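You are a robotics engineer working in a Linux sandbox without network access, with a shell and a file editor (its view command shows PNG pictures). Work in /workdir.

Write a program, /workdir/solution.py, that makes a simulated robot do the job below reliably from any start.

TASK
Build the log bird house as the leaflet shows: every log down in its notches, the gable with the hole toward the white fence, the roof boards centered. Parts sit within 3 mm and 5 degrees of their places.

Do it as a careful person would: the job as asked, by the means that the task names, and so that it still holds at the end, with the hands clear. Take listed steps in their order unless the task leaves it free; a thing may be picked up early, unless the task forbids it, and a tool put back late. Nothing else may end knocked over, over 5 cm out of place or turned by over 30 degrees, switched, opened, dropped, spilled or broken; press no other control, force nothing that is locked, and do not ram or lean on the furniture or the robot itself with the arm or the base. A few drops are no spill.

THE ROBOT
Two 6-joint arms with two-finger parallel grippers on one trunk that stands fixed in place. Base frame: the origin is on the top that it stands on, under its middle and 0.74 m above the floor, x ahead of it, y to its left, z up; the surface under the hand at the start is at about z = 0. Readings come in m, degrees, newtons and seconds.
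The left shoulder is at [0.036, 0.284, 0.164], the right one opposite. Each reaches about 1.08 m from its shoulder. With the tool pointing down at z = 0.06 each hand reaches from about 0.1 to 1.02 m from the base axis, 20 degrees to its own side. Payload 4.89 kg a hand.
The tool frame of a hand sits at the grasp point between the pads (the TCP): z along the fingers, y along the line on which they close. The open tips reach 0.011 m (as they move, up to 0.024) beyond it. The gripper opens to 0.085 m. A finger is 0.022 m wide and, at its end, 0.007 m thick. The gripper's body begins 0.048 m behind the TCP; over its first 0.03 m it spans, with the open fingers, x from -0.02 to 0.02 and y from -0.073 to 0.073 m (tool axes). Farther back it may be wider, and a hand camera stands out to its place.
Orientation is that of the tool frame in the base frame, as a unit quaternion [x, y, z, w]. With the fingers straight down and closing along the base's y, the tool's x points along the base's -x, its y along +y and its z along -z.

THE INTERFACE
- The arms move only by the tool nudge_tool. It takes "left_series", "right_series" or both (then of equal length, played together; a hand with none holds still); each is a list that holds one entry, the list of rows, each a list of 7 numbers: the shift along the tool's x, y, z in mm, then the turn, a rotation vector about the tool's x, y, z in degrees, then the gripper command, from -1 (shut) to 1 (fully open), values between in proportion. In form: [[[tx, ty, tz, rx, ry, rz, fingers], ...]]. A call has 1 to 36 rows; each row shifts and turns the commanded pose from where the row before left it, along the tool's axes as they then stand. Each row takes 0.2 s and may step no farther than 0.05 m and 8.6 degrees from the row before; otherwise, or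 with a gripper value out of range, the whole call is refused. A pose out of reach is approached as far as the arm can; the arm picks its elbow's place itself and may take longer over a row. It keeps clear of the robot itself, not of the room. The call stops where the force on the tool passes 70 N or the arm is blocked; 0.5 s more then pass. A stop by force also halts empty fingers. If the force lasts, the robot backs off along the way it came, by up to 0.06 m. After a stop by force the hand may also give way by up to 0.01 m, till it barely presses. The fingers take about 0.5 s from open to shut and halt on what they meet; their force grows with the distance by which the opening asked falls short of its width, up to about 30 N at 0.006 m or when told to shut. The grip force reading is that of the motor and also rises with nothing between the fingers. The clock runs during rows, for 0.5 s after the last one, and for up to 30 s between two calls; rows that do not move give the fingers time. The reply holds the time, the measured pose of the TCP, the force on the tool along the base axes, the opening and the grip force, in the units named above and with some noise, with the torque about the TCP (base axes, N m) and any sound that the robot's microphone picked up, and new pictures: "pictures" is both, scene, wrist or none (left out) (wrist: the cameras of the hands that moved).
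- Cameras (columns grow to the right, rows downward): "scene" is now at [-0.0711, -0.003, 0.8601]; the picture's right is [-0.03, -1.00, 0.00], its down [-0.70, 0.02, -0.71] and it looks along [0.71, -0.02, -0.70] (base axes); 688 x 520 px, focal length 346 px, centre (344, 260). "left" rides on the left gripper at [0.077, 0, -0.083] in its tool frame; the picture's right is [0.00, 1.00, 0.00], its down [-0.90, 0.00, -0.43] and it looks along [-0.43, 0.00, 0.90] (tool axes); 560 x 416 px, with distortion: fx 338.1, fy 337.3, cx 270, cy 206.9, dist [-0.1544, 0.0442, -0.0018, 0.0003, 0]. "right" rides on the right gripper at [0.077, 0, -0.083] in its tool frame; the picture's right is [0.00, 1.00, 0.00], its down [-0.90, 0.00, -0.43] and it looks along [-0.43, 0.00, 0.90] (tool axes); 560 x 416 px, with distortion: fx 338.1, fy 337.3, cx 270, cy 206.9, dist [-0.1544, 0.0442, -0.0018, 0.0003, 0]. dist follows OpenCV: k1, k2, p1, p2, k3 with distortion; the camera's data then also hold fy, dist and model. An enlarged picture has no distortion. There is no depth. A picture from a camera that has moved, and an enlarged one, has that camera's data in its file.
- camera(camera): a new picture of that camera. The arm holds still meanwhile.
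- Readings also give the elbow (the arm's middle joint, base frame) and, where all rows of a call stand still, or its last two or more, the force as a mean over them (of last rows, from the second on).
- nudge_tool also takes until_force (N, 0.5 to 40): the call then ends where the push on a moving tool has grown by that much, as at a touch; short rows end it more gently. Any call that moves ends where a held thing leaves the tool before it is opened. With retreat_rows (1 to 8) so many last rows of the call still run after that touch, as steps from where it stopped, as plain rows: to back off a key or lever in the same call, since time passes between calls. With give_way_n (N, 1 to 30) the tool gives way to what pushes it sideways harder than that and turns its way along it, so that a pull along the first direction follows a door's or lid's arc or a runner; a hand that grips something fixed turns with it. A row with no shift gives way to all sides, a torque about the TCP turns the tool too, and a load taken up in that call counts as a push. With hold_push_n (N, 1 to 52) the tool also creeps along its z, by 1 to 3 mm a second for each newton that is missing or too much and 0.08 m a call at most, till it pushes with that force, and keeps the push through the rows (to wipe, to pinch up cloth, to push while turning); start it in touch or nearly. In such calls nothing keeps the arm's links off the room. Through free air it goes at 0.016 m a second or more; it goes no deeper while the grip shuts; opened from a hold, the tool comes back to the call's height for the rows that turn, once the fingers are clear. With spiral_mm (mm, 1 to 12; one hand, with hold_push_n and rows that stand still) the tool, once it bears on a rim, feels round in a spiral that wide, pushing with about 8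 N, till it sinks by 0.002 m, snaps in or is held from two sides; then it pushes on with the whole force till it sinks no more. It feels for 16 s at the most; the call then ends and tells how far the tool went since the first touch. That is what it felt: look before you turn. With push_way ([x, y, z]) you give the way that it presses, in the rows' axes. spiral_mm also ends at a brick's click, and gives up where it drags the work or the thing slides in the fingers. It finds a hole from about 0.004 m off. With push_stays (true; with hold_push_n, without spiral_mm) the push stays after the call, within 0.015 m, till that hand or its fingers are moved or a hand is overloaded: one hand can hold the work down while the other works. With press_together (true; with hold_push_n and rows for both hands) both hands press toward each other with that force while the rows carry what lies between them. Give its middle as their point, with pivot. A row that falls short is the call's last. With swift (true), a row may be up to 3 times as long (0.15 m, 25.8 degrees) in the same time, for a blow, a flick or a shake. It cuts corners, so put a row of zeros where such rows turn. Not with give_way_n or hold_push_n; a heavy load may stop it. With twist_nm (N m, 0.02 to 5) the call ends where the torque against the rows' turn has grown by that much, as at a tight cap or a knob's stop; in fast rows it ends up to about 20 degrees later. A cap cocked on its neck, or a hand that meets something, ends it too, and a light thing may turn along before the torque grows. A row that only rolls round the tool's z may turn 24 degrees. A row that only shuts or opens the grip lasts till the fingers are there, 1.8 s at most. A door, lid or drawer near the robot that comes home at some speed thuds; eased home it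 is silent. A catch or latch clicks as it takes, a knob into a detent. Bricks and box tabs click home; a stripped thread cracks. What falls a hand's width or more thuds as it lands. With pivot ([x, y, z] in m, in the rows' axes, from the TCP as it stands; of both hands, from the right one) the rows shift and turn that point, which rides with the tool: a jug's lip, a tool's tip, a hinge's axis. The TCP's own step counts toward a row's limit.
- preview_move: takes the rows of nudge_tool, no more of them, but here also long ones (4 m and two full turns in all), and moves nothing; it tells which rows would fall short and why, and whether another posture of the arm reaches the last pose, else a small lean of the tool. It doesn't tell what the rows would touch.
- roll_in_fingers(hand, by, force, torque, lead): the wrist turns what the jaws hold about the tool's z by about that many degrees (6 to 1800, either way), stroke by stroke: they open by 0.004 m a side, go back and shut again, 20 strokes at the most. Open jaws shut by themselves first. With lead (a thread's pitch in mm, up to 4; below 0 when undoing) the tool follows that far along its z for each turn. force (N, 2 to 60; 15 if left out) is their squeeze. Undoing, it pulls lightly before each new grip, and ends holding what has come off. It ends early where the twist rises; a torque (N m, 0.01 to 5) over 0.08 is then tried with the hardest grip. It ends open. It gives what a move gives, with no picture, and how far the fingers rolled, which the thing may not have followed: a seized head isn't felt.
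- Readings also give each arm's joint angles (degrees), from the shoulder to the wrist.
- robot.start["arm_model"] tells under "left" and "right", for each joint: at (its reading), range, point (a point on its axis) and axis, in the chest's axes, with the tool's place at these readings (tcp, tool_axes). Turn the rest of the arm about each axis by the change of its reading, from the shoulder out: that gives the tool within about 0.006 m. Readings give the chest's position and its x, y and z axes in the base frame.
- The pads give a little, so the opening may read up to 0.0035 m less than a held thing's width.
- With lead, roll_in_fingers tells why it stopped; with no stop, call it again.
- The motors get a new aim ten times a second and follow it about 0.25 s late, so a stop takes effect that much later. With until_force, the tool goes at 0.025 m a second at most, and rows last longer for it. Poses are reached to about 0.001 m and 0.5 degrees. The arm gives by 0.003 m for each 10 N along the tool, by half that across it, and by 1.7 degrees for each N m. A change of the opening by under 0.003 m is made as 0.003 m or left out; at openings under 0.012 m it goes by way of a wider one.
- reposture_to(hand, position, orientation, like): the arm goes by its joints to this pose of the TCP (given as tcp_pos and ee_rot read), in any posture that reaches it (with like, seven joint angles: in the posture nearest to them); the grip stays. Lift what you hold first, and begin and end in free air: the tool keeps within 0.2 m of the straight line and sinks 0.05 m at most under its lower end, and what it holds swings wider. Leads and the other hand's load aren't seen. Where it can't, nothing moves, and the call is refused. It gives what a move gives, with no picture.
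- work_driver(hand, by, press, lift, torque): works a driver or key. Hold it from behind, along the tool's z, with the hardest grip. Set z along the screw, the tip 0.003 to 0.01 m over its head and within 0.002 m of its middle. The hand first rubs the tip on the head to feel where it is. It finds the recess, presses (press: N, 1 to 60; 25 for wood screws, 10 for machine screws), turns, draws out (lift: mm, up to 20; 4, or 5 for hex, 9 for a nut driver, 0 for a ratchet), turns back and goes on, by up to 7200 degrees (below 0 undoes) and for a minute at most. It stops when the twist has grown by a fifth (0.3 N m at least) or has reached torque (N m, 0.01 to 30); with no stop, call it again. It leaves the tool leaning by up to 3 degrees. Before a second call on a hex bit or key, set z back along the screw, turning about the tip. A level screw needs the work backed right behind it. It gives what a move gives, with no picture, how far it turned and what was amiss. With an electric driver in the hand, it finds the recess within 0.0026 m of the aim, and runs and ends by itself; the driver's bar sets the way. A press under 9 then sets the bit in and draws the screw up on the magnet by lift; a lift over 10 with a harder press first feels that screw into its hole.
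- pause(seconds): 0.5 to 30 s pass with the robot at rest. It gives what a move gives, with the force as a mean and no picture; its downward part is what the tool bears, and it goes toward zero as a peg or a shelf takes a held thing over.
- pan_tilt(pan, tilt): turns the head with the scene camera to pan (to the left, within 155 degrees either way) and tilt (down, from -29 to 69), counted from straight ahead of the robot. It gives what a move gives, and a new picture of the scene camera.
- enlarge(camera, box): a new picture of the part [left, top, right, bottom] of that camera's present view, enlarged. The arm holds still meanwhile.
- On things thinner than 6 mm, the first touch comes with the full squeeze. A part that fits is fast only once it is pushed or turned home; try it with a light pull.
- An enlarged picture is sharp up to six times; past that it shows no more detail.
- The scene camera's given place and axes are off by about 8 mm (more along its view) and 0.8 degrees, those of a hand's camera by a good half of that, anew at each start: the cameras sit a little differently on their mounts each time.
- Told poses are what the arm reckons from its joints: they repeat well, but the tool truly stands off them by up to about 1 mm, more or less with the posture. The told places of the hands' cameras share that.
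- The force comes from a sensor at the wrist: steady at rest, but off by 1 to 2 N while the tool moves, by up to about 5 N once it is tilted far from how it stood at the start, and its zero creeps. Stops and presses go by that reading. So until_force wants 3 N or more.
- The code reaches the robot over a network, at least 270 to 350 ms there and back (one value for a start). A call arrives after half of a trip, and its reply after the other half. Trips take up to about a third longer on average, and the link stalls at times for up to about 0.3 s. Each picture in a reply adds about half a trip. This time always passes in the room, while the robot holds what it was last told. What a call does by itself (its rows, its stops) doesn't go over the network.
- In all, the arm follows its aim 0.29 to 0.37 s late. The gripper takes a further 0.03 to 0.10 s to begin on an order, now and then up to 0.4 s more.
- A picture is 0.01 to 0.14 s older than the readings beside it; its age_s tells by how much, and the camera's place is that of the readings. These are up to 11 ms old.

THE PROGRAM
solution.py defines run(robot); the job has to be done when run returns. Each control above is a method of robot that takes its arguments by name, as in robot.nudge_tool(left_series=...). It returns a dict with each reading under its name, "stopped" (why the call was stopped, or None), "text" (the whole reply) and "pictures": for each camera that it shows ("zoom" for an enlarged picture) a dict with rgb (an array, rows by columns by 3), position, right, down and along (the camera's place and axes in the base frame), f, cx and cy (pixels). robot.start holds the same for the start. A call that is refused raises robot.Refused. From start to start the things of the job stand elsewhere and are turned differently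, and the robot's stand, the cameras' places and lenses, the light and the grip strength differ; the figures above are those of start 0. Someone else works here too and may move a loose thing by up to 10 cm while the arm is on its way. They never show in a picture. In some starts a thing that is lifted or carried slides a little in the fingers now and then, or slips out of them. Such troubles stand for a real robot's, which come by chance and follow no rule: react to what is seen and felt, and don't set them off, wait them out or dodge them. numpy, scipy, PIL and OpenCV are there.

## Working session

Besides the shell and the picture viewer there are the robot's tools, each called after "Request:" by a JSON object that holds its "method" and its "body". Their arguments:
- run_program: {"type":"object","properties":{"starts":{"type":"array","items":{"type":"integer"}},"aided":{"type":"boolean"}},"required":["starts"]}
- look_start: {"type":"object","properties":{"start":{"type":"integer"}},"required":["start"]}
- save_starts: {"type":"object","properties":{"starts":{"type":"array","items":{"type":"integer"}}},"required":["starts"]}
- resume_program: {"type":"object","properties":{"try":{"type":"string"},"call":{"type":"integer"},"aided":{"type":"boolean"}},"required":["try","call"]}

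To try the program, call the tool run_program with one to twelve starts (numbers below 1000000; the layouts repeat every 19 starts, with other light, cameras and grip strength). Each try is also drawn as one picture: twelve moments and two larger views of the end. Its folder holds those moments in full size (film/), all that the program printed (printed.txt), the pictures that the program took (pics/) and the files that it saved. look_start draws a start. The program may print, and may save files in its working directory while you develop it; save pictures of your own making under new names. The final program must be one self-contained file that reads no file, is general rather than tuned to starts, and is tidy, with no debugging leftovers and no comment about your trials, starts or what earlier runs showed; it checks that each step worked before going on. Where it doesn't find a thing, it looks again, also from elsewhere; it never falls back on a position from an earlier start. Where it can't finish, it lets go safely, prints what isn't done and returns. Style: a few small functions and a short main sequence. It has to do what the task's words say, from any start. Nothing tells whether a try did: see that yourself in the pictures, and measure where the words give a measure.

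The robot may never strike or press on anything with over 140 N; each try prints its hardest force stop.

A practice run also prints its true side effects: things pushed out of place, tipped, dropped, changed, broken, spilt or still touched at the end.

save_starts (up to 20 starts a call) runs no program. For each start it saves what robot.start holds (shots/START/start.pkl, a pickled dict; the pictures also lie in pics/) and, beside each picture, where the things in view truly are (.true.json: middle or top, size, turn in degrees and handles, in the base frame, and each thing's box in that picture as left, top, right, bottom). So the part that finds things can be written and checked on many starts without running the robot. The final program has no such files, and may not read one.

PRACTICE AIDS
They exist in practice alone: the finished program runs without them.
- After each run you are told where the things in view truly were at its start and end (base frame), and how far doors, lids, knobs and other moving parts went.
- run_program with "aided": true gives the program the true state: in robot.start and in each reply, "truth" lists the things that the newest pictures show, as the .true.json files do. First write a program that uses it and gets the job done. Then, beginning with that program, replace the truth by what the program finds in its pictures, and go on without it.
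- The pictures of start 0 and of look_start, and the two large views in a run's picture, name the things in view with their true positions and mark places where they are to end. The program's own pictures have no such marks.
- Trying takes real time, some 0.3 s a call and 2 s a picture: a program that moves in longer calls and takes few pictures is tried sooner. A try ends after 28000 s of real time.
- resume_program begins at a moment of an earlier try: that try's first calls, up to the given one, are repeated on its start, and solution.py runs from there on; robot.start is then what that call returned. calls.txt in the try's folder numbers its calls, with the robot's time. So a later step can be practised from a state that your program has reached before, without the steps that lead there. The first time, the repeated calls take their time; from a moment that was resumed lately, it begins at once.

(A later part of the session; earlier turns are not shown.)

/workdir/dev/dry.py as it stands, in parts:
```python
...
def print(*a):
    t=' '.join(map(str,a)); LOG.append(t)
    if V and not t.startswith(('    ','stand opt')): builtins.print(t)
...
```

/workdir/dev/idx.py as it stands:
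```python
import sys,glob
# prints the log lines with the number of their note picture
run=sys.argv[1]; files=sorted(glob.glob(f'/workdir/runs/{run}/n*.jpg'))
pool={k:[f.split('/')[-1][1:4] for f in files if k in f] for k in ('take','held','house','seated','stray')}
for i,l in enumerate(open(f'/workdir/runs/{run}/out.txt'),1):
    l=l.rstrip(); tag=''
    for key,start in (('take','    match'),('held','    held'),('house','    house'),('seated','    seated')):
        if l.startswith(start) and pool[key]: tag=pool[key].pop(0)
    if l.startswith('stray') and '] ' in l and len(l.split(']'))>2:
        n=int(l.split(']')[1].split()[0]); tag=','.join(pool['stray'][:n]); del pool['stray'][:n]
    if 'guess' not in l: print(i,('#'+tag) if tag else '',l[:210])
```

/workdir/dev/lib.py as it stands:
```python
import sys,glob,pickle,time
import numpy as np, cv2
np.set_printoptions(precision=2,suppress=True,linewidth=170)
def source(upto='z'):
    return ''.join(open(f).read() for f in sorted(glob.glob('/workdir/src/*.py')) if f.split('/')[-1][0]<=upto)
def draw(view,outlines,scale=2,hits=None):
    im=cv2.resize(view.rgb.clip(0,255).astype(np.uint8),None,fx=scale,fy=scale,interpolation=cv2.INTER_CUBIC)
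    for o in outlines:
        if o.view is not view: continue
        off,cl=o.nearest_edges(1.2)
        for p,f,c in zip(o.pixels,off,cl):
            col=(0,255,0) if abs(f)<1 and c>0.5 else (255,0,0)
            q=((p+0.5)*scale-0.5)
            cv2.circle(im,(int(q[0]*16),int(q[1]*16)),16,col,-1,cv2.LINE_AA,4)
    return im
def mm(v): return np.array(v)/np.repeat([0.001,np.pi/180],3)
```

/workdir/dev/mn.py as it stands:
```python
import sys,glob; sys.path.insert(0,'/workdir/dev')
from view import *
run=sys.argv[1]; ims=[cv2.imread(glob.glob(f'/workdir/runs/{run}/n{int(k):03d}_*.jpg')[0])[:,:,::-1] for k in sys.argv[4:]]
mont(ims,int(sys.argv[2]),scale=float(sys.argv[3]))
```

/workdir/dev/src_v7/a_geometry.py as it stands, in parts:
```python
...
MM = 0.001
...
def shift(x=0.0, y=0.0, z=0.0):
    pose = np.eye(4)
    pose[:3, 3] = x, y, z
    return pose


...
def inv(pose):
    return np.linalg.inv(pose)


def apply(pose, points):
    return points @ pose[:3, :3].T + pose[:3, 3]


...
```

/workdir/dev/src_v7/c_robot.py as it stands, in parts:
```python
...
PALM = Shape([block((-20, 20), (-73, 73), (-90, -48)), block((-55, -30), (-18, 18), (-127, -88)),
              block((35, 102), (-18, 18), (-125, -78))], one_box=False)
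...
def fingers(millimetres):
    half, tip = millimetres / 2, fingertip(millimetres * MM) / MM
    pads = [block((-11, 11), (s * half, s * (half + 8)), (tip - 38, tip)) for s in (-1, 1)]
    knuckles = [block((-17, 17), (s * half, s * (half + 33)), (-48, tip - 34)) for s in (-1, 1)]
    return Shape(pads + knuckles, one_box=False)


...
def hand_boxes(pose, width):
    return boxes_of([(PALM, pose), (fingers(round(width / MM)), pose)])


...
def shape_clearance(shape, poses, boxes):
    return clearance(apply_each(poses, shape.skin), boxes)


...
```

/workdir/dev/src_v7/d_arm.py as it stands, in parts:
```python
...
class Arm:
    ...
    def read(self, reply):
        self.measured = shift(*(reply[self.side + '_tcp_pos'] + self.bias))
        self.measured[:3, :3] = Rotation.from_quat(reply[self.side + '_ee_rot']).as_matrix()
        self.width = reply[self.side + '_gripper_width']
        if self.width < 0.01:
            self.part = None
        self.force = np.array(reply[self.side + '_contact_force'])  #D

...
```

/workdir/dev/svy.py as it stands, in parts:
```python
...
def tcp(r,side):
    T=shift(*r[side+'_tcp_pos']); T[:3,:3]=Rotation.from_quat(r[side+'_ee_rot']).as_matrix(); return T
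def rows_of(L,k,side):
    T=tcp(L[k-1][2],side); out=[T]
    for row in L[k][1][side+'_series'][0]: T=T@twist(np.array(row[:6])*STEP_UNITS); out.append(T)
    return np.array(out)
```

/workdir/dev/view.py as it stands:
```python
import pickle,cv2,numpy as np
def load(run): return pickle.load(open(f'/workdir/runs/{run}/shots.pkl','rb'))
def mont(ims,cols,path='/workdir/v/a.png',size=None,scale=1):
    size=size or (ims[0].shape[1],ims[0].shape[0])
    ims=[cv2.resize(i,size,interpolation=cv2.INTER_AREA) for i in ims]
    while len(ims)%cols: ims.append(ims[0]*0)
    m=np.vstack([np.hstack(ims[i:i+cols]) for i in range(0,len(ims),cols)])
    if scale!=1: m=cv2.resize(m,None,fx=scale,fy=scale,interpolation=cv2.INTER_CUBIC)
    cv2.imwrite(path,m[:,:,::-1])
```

View /workdir/runs/020_start38/film.png

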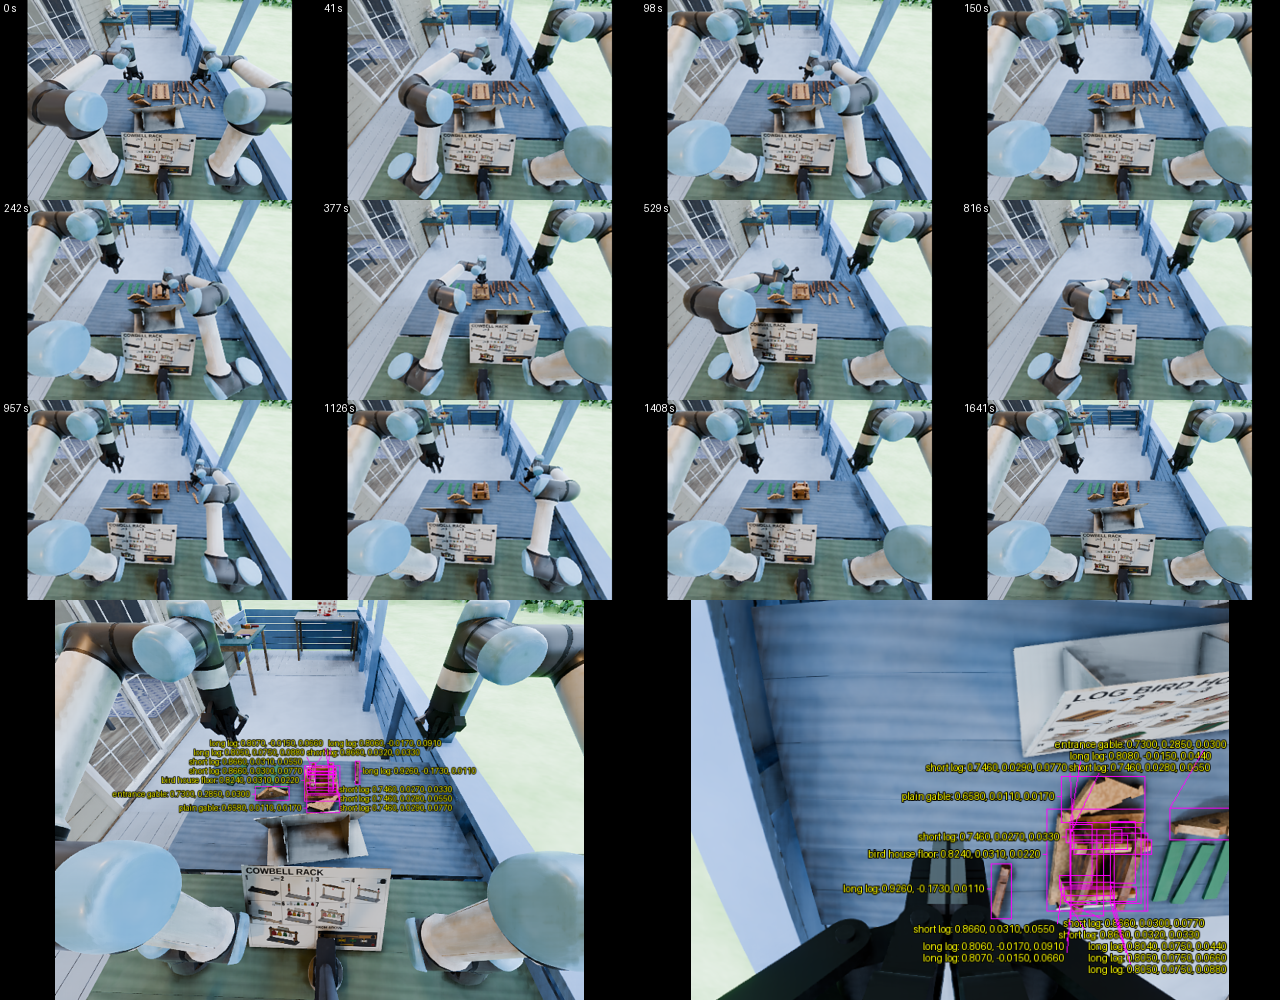

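```bash
cd /workdir && cat > dev/calls.py <<'E'
exec(open('/workdir/dev/svy.py').read())
np.set_printoptions(precision=2,suppress=True,linewidth=200)
run=sys.argv[1]; f=open(f'/workdir/runs/{run}/log.pkl','rb'); L=[]
while True:
    try: L.append(pickle.load(f))
    except EOFError: break
for k in range(int(sys.argv[2]),int(sys.argv[3])+1):
    name,a,r=L[k]; side='left' if 'left_series' in a else 'right'
    R=rows_of(L,k,side); T=tcp(r,side)
    print(k,side,'rows',len(R)-1,'g %.2f'%a[side+'_series'][0][-1][6],'goal',(R[-1][:3,3]*1000).round(),'at',(T[:3,3]*1000).round(),'z',T[:3,2],'y',T[:3,1],'w',r[side+'_gripper_width'],'F',r[side+'_contact_force'])
    if len(sys.argv)>4: print('     ',[l for l in r['text'].split('\n') if ':' not in l[:25] or 'stopped' in l or 'heard' in l])
E
python3 dev/calls.py 020_start38 492 504 t | cut -c1-420; python3 dev/mn.py 020_start38 2 0.6 139 140
```

```text
492 left rows 1 g -1.00 goal [774.  29. 189.] at [773.  29. 188.] z [ 0.01 -0.   -1.  ] y [-1.   -0.09 -0.01] w 0.0579 F [1.0, -0.5, -1.1]
      ["left joints allow a turn about the tool's z of: [290.0, -60.0]"]
493 left rows 23 g -1.00 goal [610.  16. 115.] at [610.  15. 116.] z [-0.04 -0.69 -0.73] y [ 0.45  0.64 -0.62] w 0.0579 F [2.4, -0.4, 0.6]
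      ["left joints allow a turn about the tool's z of: [160.0, -190.0]"]
494 left rows 1 g -1.00 goal [610.  15. 116.] at [610.  15. 116.] z [-0.04 -0.69 -0.73] y [ 0.45  0.64 -0.62] w 0.0579 F [2.4, -0.3, 0.9]
      ["left joints allow a turn about the tool's z of: [160.0, -190.0]"]
495 right rows 12 g -0.20 goal [629. -50. 156.] at [629. -50. 156.] z [ 0.03  0.73 -0.69] y [0.04 0.69 0.73] w 0.0339 F [1.5, 1.6, -0.6]
      ["right joints allow a turn about the tool's z of: [160.0, -180.0]"]
496 right rows 6 g -0.20 goal [630. -17. 125.] at [631. -18. 125.] z [ 0.03  0.73 -0.69] y [0.04 0.69 0.73] w 0.0339 F [1.7, 1.5, -0.4]
      ["right joints allow a turn about the tool's z of: [150.0, -190.0]"]
497 right rows 1 g -1.00 goal [631. -18. 125.] at [630. -18. 124.] z [ 0.03  0.73 -0.68] y [0.04 0.68 0.73] w 0.02 F [1.6, 0.5, -1.0]
      ["right joints allow a turn about the tool's z of: [150.0, -190.0]"]
498 left rows 1 g 0.69 goal [610.  16. 116.] at [612.  17. 112.] z [-0.04 -0.68 -0.73] y [ 0.45  0.64 -0.62] w 0.0712 F [7.5, 1.6, -6.9]
      ["left joints allow a turn about the tool's z of: [160.0, -190.0]"]
499 left rows 5 g 0.69 goal [613.  47. 145.] at [610.  34. 132.] z [-0.05 -0.65 -0.76] y [ 0.45  0.67 -0.6 ] w 0.0688 F [10.8, -36.3, -36.1]
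      ["left joints allow a turn about the tool's z of: [150.0, -190.0]"]
500 left rows 12 g 0.69 goal [481. 250. 496.] at [603.  41. 144.] z [-0.06 -0.61 -0.79] y [ 0.41  0.71 -0.57] w 0.0669 F [1.9, -0.3, 1.2]
      ["left joints allow a turn about the tool's z of: [160.0, -190.0]", 'stopped in row 3 (left hand): the force on the tool passed its limit at 77 N (the readings are from after the stop); the commanded pose is now the measured one']
501 right rows 13 g -1.00 goal [ 479. -269.  517.] at [ 478. -272.  515.] z [-0.01  0.02 -1.  ] y [0.   1.   0.02] w 0.02 F [0.0, 0.7, -1.2]
      ["right joints allow a turn about the tool's z of: [170.0, -170.0]"]
502 left rows 19 g 0.69 goal [787.  90. 275.] at [786.  90. 276.] z [ 0.13 -0.24 -0.96] y [ 0.48 -0.83  0.28] w 0.072 F [0.6, -0.3, -0.2]
      ["left joints allow a turn about the tool's z of: [30.0, -310.0]"]
503 left rows 1 g -1.00 goal [786.  90. 276.] at [786.  90. 276.] z [ 0.13 -0.24 -0.96] y [ 0.48 -0.83  0.28] w 0.0 F [0.7, -0.1, 0.0]
      ["left joints allow a turn about the tool's z of: [30.0, -310.0]"]
504 left rows 8 g -1.00 goal [703. -30. 252.] at [703. -29. 252.] z [ 0.47  0.29 -0.84] y [ 0.77 -0.6   0.22] w 0.0 F [-1.3, 0.4, -0.1]
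      ["left joints allow a turn about the tool's z of: [80.0, -270.0]"]
```

View /workdir/v/a.png

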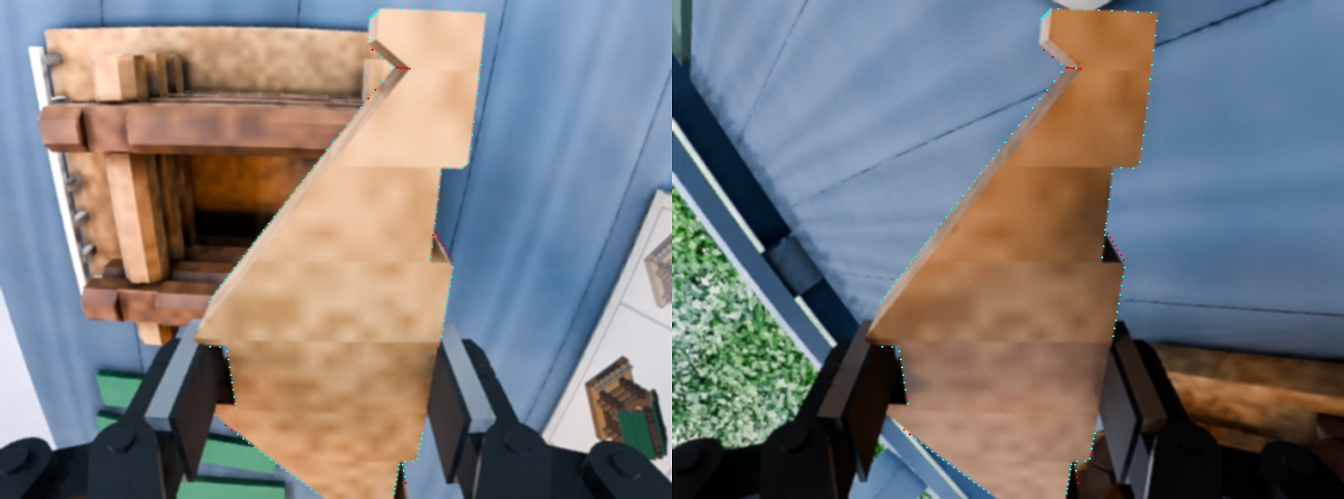

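```bash
cd /workdir && cat > v/ho.py <<'E'
exec(open('/workdir/dev/svy.py').read())
np.set_printoptions(precision=1,suppress=True,linewidth=200)
def L_of(run):
    f=open(f'/workdir/runs/{run}/log.pkl','rb'); L=[]
    while True:
        try: L.append(pickle.load(f))
        except EOFError: return L
L=L_of('020_start38'); r=L[497][2]; G=tcp(r,'left'); T=tcp(r,'right')
for gw in (58,72):
  for tw in (34,20):
    out=[]
    for back in (0,0.01,0.02,0.03,0.045):
        hb=hand_boxes(G@shift(z=-back),gw*MM)
        out.append(min(shape_clearance(s,T[None],hb)[0] for s in (fingers(tw),PALM))/MM)
    print(gw,tw,np.array(out))
print((inv(G)@T)[:3]*[1,1,1,1000])
import matplotlib; matplotlib.use('Agg'); import matplotlib.pyplot as plt
fig,ax=plt.subplots(1,3,figsize=(18,7))
for P,w,c in ((G,72,'r'),(T,20,'b')):
    for s in fingers(w).solids+PALM.solids[:1]:
        p=apply(inv(G)@P,s)*1000
        for a,(i,j) in zip(ax,((1,2),(0,2),(0,1))):
            h=ConvexHull(p[:,[i,j]]); v=np.r_[h.vertices,h.vertices[0]]; a.plot(p[v,i],p[v,j],c); a.set_aspect(1); a.set_title('xyz'[i]+'xyz'[j])
plt.tight_layout(); plt.savefig('/workdir/v/a.png',dpi=80)
E
python3 v/ho.py; grep -h -A8 "hand over" runs/020_*/out.txt | grep -E "hand over|held|Look|stopped" | cut -c1-140 | head -70
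```

```text
58 34 [ 4.6  4.6  4.6 10.6 10.6]
58 20 [ 4.2  4.2  8.7 10.2 10.2]
72 34 [ 4.7  4.7  6.4 10.6 10.6]
72 20 [ 4.5  4.7 10.3 10.3 10.6]
[[  0.9  -0.    0.4 -32.3]
 [ -0.4  -0.    0.9 -17.9]
 [  0.   -1.   -0.   15.8]]
  hand over right [ 0.61 -0.01  0.1 ] +30/+25
    held 0.94 w 21.6 [ 0.04 -0.28 -0.04  0.    0.01  0.08] [55. 46. 44. 43.]
    held 0.83 w 20.0 [ 0.34  0.11 -1.67 -0.    0.01 -0.19] [27. 25. 25. 25.]
    held 0.73 w 20.0 [ 0.8   0.1   0.91 -0.    0.04  0.08] [ 23.  13.  -2. -12.]
    held 0.72 w 20.0 [-0.14 -0.    0.38 -0.    0.02  0.05] [ 22.  16.  -4. -16.]
  hand over right [ 0.61 -0.01  0.1 ] +30/+35
    held 0.88 w 22.4 [ 0.01 -0.04 -0.05  0.    0.01  0.07] [42. 35. 34. 28.]
    held 0.83 w 20.0 [-0.33 -0.    0.03  0.   -0.   -0.13] [37. 32. 31. 31.]
    held 0.73 w 20.0 [ 0.13  0.29  0.45 -0.    0.05  0.08] [25. 20. 14. -7.]
    held 0.78 w 20.0 [ 0.52 -0.    0.58  0.    0.05 -0.01] [31. 25. 11. 10.]
  hand over left [0.62 0.02 0.09] +24/+25
    held 0.81 w 57.9 [ 0.04 -0.11 -0.04  0.02  0.09  0.07] [ 45.   5.   3. -10.]
  [call 500 t=1448.9] stopped in row 3 (left hand): the force on the tool passed its limit at 77 N (the readings are from after the stop); t
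Looking again: the left arm did not get through (stopped in row 3 (left hand): the force on the tool passed its limit at 77 N (the readings 
Looking again: the right arm did not get through (None).
Looking again: the right arm did not get through (None).
Looking again: the right arm did not get through (None).
Looking again: the right arm did not get through (None).
  hand over right [ 0.61 -0.01  0.1 ] +20/+35
    held 0.87 w 21.6 [ 0.02 -0.1  -0.07  0.01  0.05 -0.03] [ 47.  42.  40. -13.]
    held 0.77 w 20.0 [ 0.3   0.24 -2.67 -0.    0.02 -0.25] [27. 24. 19. 19.]
    held 0.69 w 20.0 [ 0.01  0.13  0.56 -0.    0.05 -0.04] [23. 18. 15.]
    held 0.71 w 20.0 [ 0.06  0.04  0.21 -0.    0.01  0.05] [26. 19. 16.]
  hand over right [ 0.61 -0.    0.1 ] +30/+25
    held 0.89 w 21.6 [-0.02 -0.03 -0.04  0.    0.05  0.03] [42. 37. 36. 28.]
    held 0.71 w 20.0 [-0.42  0.36 -0.4   0.   -0.03 -0.3 ] [21. 18. 15. 15.]
    held 0.60 w 20.0 [ 0.86  0.13  0.19 -0.    0.02  0.17] [ 10.   1.   1. -15.]
    held 0.63 w 20.0 [ 0.07 -0.03  0.07 -0.    0.03  0.02] [13.  5.  3. -8.]
  hand over right [0.62 0.   0.1 ] +10/+35
    held 0.61 w 23.2 [ 0.03 -0.05  0.15  0.    0.07  0.05] [16.  9.  4. -2.]
    held 0.57 w 23.2 [ 0.7   0.31  0.04 45.    0.2   0.49] [8. 7. 2. 1.]
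  hand over right [ 0.63 -0.    0.11] -30/-8
    held 0.90 w 21.6 [ 0.06 -0.12 -0.07 -0.   -0.02  0.01] [40. 33. 31. 23.]
    held 0.78 w 20.0 [-0.18  0.18 -0.17  0.    0.   -0.01] [37. 31. 30. 28.]
Looking again: test drop.
  hand over right [0.62 0.   0.19] -20/+8
    held 0.84 w 22.3 [ 0.07  0.17  0.12 -0.   -0.01 -0.02] [37. 31. 28. 13.]
    held 0.85 w 19.9 [ 0.1   0.54  0.6  -0.    0.03 -0.24] [31. 24. 24. 21.]
  hand over right [ 0.61 -0.01  0.1 ] +30/+25
    held 0.93 w 21.6 [-0.02 -0.14 -0.14  0.    0.07  0.04] [51. 47. 46. 42.]
    held 0.84 w 19.9 [-0.85  0.29 -0.03  0.   -0.01  0.17] [32. 32. 26. 26.]
    held 0.72 w 19.9 [0.65 0.11 0.1  0.   0.02 0.02] [21. 11.  9.  7.]
    held 0.67 w 19.9 [ 0.04 -0.05  0.06  0.    0.02 -0.05] [16.  7.  4. -4.]
  hand over right [ 0.62 -0.    0.1 ] -30/-8
    held 0.86 w 22.3 [ 0.13 -2.43 -2.5  -0.01  2.76 -2.77] [49. 49.  0. -4.]
    held 0.89 w 19.9 [-1.45  0.37 -0.41 -0.   -0.05 -0.09] [47. 41. 41. 40.]
    held 0.78 w 19.9 [-0.04  0.02  0.05  0.    0.02  0.06] [34. 29. 25. 11.]
    held 0.79 w 19.9 [-0.1   0.01  0.13 -0.    0.01  0.01] [34. 28. 23.  3.]
  hand over right [ 0.61 -0.02  0.08] +12/+35
    held 0.76 w 60.7 [-0.13 -0.44  0.08  0.01 -0.09 -0.01] [33. 32. 28.]
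    held 0.94 w 19.9 [-0.96  0.65  2.11 -0.01 -0.01 -0.25] [56. 52. 52. 51.]
    held 0.89 w 19.9 [ 0.05 -0.05  0.24 -0.   -0.02  0.05] [55. 49. 46. 17.]
    held 0.89 w 19.9 [ 0.2  -0.02  0.27 -0.   -0.01  0.02] [55. 48. 45. 18.]
  hand over left [0.69 0.03 0.17] +24/+25
    held 0.79 w 55.2 [ 0.15  1.15  1.96  0.01 -0.29  0.04] [37. 11.  8. -9.]
  [call 844 t=2458.8] stopped in row 4 (right hand): the held thing left the tool; the commanded pose is now the measured one
Looking again: the left arm did not get through (stopped in row 4 (right hand): the held thing left the tool; the commanded pose is now the 
  hand over right [ 0.62 -0.02  0.09] +24/+25
    held 0.83 w 58.8 [ 0.01  0.07 -0.03 -0.    0.05 -0.02] [50. 44. 40.  9.]
    held 0.95 w 19.9 [ 3.05  0.67 -2.19  0.02 -5.81 -0.33] [69. 68. 68. 24.]
    held 0.90 w 19.9 [ 0.84 -0.14 -1.4   0.02 -2.12  0.17] [58. 51. 37. 24.]
    held 0.88 w 19.9 [ 0.02 -0.01  0.09 -0.   -0.02  0.01] [64. 58. 53.  6.]
  hand over right [ 0.69 -0.    0.19] +10/+25
    held 0.86 w 21.7 [-0.02  0.09  0.07  0.   -0.02  0.01] [44. 38. 36. 35.]
    held 0.76 w 19.9 [ 0.41  0.13 -0.4  -0.   -0.06 -0.09] [29. 27. 26. 25.]
    held 0.72 w 19.9 [-0.13  0.29  0.2   0.   -0.    0.15] [ 24.  18.   9. -10.]
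    held 0.70 w 19.9 [-0.03 -0.01  0.19  0.    0.    0.03] [ 22.  16.  11. -11.]
  hand over right [ 0.62 -0.    0.11] +10/+35
    held 0.86 w 22.6 [ 0.02 -0.1   0.04  0.    0.09 -0.01] [36. 31. 27. 25.]
    held 0.92 w 20.0 [-0.01  0.13 -0.05  0.   -0.01  0.09] [46. 40. 40. 37.]Traceback (most recent call last):
  File "/workdir/v/ho.py", line 17, in <module>
    import matplotlib; matplotlib.use('Agg'); import matplotlib.pyplot as plt
    ^^^^^^^^^^^^^^^^^
ModuleNotFoundError: No module named 'matplotlib'
```

```bash
cd /workdir && python3 dev/idx.py 020_start40 | sed -n '/DROP gable/,$p' | grep -v -E "stand|fits|    house" | cut -c1-175 | head -130
```

```text
358    DROP gable row 16 of 27 [610.12 188.69 330.72] call 606
359    [call 607 t=1741.0] heard: thud
360  Looking again: test drop.
361  house again 3 1 0.74 [857.3  32.2 174.9]
362  loose 3 g [598. 107. -64.] 0.90* | g [684. 190. -89.] 0.86
363  gable [597.8 107.1 -64.3] 0.9500996910773956 ring 4.2674828
364 #131     seated 0.78 [ 0.   -0.46 -0.04 -0.03 -0.01 -0.05] 175 180
365 #132     seated 0.65 [-0.48  0.56 -0.15 -0.03  0.01 -0.19] 86 96
366  gable with the hole call 625
367    cost 2.3
368    take right gable [683.8 190.4 -88.8] +12/+35 lean 0
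369 #133     match 0.93 [ 0.14  0.26  0.92 -0.01 -0.03 -0.14]
370      width 19.9 None
371 #134     held 0.92 w 19.9 [-0.1   0.31  0.22  0.02  0.05 -0.22] [62. 56. 52. 52.]
372    DROP gable row 5 of 14 [684.17 190.43 166.47] call 633
373    [call 634 t=1816.5] heard: thud
374  Looking again: test drop.
375  house again 3 1 0.74 [857.2  32.3 174.9]
376  loose 4 g [685. 207.  89.] 0.91* | g [598. 107. -64.] 0.91 | r [857. 315.   3.] 0.93 | r [918. 223.  -3.] 0.76 | l [840. -70.  -5.] 0.79 | r [908. 392.   8.] 0.93
377  gable [684.8 206.7  88.7] 0.913709164720721 ring 0.17436147
378 #135     seated 0.80 [-0.03 -0.39  0.02 -0.03  0.05 -0.1 ] 186 187
379 #136     seated 0.66 [-0.34  0.63  0.01 -0.04  0.04 -0.19] 90 92
380  gable with the hole call 657
381    cost 2.1
382    take right gable [685.2 206.8  88.7] +12/+35 lean 0
383 #137     match 0.92 [-0.85 -0.13  0.7   0.02 -0.06  0.05]
384      width 19.9 None
385    [call 664 t=1911.0] stopped in row 5 (right hand): the held thing left the tool; the commanded pose is now the measured one
386  Looking again: the part slipped out of the right hand.
387  house again 3 1 0.75 [857.3  32.4 174.9]
388  loose 3 g [688. 206. -92.] 0.91* | g [598. 107. -64.] 0.93 | r [918. 223.  -3.] 0.88
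389  gable [688.  205.5 -91.8] 0.8737105711371498 ring 0.12614244
390 #138     seated 0.78 [ 0.03 -0.4  -0.04 -0.03  0.05 -0.07] 172 173
391 #139     seated 0.67 [-0.34  0.55 -0.07 -0.06  0.04 -0.17] 99 91
392  gable with the hole call 682
393    cost 2.1
394    take right gable [688.5 205.5 -91.8] +12/+35 lean 0
395 #140     match 0.89 [ 0.31  0.37  0.9   0.01  0.04 -0.01]
396      width 19.9 None
397 #141     held 0.92 w 19.9 [-1.08  0.33  0.11 -0.01  0.01 -0.12] [64. 58. 58. 55.]
398    put right plain gable [-60.   0.  88.]
399 #142     held 0.89 w 19.9 [-0.02 -0.02  0.3  -0.01  0.03  0.03] [59. 53. 50. 32.]
401 #144     held 0.90 w 19.9 [ 0.03  0.    0.06  0.   -0.02  0.02] [61. 55. 51. 33.]
403      down None short 2.0 [-0.1 -0.4  1.5]
404      home short 0.7 [-0.2  0.1  3.6]
406 #147     seated 0.84 [ 0.35 -0.24  0.57  0.04  0.1   0.08] 74 75
407  gable with the hole call 699
408    cost 16.6
409    take right gable [597.8 107.1 -64.3] +0/+45/r-90 lean 0
410 #148     match 0.90 [ 0.6   2.96 -0.66 -0.01 -0.04  0.74]
411      width 60.7 None
412 #149     held 0.79 w 60.7 [-0.33 -1.03 -0.9  -0.    0.23  0.05] [37. 37. 35. 33.]
413    meeting cost 2.1
414    hand over right [ 0.61 -0.02  0.08] +12/+35
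415 #150     held 0.76 w 60.7 [-0.13 -0.44  0.08  0.01 -0.09 -0.01] [33. 32. 28.]
416      width 19.9 None
417 #151     held 0.94 w 19.9 [-0.96  0.65  2.11 -0.01 -0.01 -0.25] [56. 52. 52. 51.]
418    put left gable with the hole [60.  0. 88.]
419 #152     held 0.89 w 19.9 [ 0.05 -0.05  0.24 -0.   -0.02  0.05] [55. 49. 46. 17.]
421 #154     held 0.89 w 19.9 [ 0.2  -0.02  0.27 -0.   -0.01  0.02] [55. 48. 45. 18.]
423      down None short 2.2 [ 1.3 -0.1 -0.1]
424      home short 1.0 [ 1.4 -0.7  2.3]
426 #157     seated 0.88 [ 0.29 -0.41  0.4   0.03 -0.04  0.22] 80 73
427  ridge log call 724
428    none
429    drag left long log [839.8 -70.2  -4.6] [-30.48 -25.91  -0.  ] [ 0.62  0.17 -0.77]
430 #158     match 0.48 [ 0.96 -0.23 -0.01 -0.    0.    0.48]
431  Looking again: the long log is not where it was.
432    [call 732 t=2095.1] heard: thud | stopped in row 15 (left hand): the held thing left the tool; the commanded pose is now the measured one
433  Looking again: the left arm did not get through (stopped in row 15 (left hand): the held thing left the tool; the commanded pose is now the measured one).
434  house again 3 1 0.70 [857.2  32.4 174.9]
435  loose 4 l [840. -71.  -5.] 0.76*
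436 #159     seated 0.37 [ 1.4   5.17  0.16  0.24 -0.33 -0.2 ] -122 -68
437 #160     seated 0.76 [ 0.01  0.02  0.42 -0.08  0.07  0.11] 171 173
438  Looking again: the gable with the hole does not sit in its place.
439  house again 3 1 0.76 [857.2  32.2 174.9]
440  loose 3 l [840. -70.  -4.] 0.76 | r [857. 317.   3.] 0.93
454 #161,162,163 stray gable [ 0.84 -0.12  0.26] 3 0.33 [766.27  24.53  93.49  98.17 112.49 -81.31]
455  loose 8 r [907. 390.   8.] 0.94 | l [840. -70.  -4.] 0.73 | r [916. 223.  -3.] 0.76 | r [847. 529. -70.] 0.92 | r [857. 314.   2.] 0.73
456  loose 10 r [916. 223.  -3.] 0.94 | r [856. 315.   3.] 0.91 | r [847. 529. -70.] 0.94 | r [907. 391.   8.] 0.75
457  loose 4 g [808. 144.  -6.] 0.92* | l [840. -70.  -5.] 0.79
458 #164     seated 0.75 [-0.03  0.04  0.08 -0.18  0.03  0.1 ] 167 168
459  gable with the hole call 815
460    none
461    drag left gable [808.  144.3  -5.6] [-39.81   3.91  -0.  ] [-0.    0.17 -0.98]
462 #165     match 0.85 [-0.32 -1.45  0.24  0.02  0.    0.15]
463    [call 821 t=2398.3] stopped in row 7 (left hand): the force on the tool changed by as much as was asked; the commanded pose now lies on the row's line, as far along as 
464      touch [-0.64 -0.11  1.96] [-0.4 -0.3  1.7]
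465      dragged [1.5 0.4 3.5]
466  loose 3 g [768. 148.  -6.] 0.80*
467  gable with the hole call 829
468    cost 15.4
469    take left gable [767.7 148.4  -5.6] +0/+0/r90 lean 0
470 #166     match 0.78 [ 1.05 -0.18 -0.28 -0.02  0.01  0.11]
471      width 60.0 None
472 #167     held 0.82 w 60.0 [-0.9  -0.61  0.44 -0.    0.43 -0.01] [41. 37. 35. 14.]
473    meeting cost 1.6
474    hand over left [0.69 0.03 0.17] +24/+25
475 #168     held 0.79 w 55.2 [ 0.15  1.15  1.96  0.01 -0.29  0.04] [37. 11.  8. -9.]
476      width 19.9 None
477    [call 844 t=2458.8] stopped in row 4 (right hand): the held thing left the tool; the commanded pose is now the measured one
478  Looking again: the left arm did not get through (stopped in row 4 (right hand): the held thing left the tool; the commanded pose is now the measured one).
479  house again 3 1 0.65 [857.2  32.3 174.9]
480    set down [620. -80.  90.]
481  loose 4 g [ 608. -132.   76.] 0.91* | r [859. 318.   3.] 0.92 | r [920. 226.  -3.] 0.91
495 #169,170,171 stray long log [0.68 0.07 0.26] 3 0.74 [834.66 -66.25  18.4    2.09  -5.75 174.55]
496  loose 3 g [ 608. -132.   76.] 0.90
497 #172     seated 0.57 [ 0.09 -0.13  0.24  0.02 -0.02  0.08] 43 42
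498  gable with the hole call 874
499    cost 14.0
500    take right gable [ 608.1 -132.5   75.6] +0/+0/r90 lean 0
501 #173     match 0.89 [-0.52 -1.36  0.25  0.05  0.06  0.05]
502      width 58.8 None
503 #174     held 0.86 w 58.8 [-0.29  0.48  0.49  0.01 -0.09 -0.02] [54. 45. 45. 44.]
504    meeting cost 1.6
505    hand over right [ 0.62 -0.02  0.09] +24/+25
506 #175     held 0.83 w 58.8 [ 0.01  0.07 -0.03 -0.    0.05 -0.02] [50. 44. 40.  9.]
507      width 19.9 None
508 #176     held 0.95 w 19.9 [ 3.05  0.67 -2.19  0.02 -5.81 -0.33] [69. 68. 68. 24.]
509    put left gable with the hole [60.  0. 88.]
510 #177     held 0.90 w 19.9 [ 0.84 -0.14 -1.4   0.02 -2.12  0.17] [58. 51. 37. 24.]
512 #179     held 0.88 w 19.9 [ 0.02 -0.01  0.09 -0.   -0.02  0.01] [64. 58. 53.  6.]
514      down None short 2.2 [ 1.  -0.2  0. ]
515      home short 0.3 [ 1.4 -0.1  2.3]
517 #182     seated 0.88 [ 0.02 -0.42  0.38  0.02 -0.03  0.04] 85 83
518  ridge log call 899
519    cost -18.0
520    take right long log [834.7 -66.3 174.7] +80/+25 lean -14
521 #183     match 0.75 [-5.58  4.53 -3.52  0.89  1.59  1.14]
522    [call 904 t=2633.3] stopped in row 7 (right hand): the force on the tool changed by as much as was asked; the commanded pose now lies on the row's line, as far along as
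```

```bash
cd /workdir && ls && ls src dev runs && wc -l src/* solution.py
```

```text
dev
pics
runs
shots
solution.py
src
start0
v
dev:
base0.py
boards.pkl
boards.py
build.py
calls.py
card.py
card2.py
cards.pkl
drops.py
dry.py
dryall.sh
ed.py
far.py
feas.py
feas2.py
feas3.py
feas4.py
feas5.py
feas6.py
flib.py
hits.py
hook.py
idx.py
kin0.py
lib.py
lift0.py
main0.py
main1.py
maps.py
miss.py
mn.py
mounts0.pkl
names.py
probe.py
prof.py
rec.py
replay.py
resume.py
show.sh
src_v1
src_v2
src_v3
src_v4
src_v5
src_v6
src_v7
survey0.py
svy.py
t1.py
t2.py
t3.py
t_cal.py
t_cal2.py
t_dim.py
t_dim2.py
t_find.py
t_hold.py
t_hold2.py
t_stand.py
t_stray.py
tt.py
view.py
why.py

runs:
002_start1
003_start0
004_start0
005_start0
006_start0
007_start0
007_start1
007_start10
007_start11
007_start2
007_start3
007_start4
007_start5
007_start6
007_start7
007_start8
007_start9
008_start4
009_start0
010_start0
011_start0
012_start0
014_start0
014_start18
015_start0
016_start0
017_start11
017_start3
018_start19
018_start20
018_start22
018_start23
018_start30
018_start33
018_start37
019_start21
019_start24
019_start25
019_start26
019_start28
019_start29
019_start31
019_start32
019_start34
019_start35
019_start36
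020_start38
020_start39
020_start40
020_start41
020_start42
020_start43
020_start44
020_start45
020_start47
020_start48
020_start49
020_start65

src:
a_geometry.py
b_vision.py
c_robot.py
d_arm.py
e_plan.py
f_find.py
g_bench.py
h_choose.py
i_work.py
j_main.py
   218 src/a_geometry.py
   170 src/b_vision.py
   155 src/c_robot.py
   118 src/d_arm.py
   145 src/e_plan.py
   199 src/f_find.py
   293 src/g_bench.py
   180 src/h_choose.py
   228 src/i_work.py
    74 src/j_main.py
  1906 solution.py
  3686 total
```

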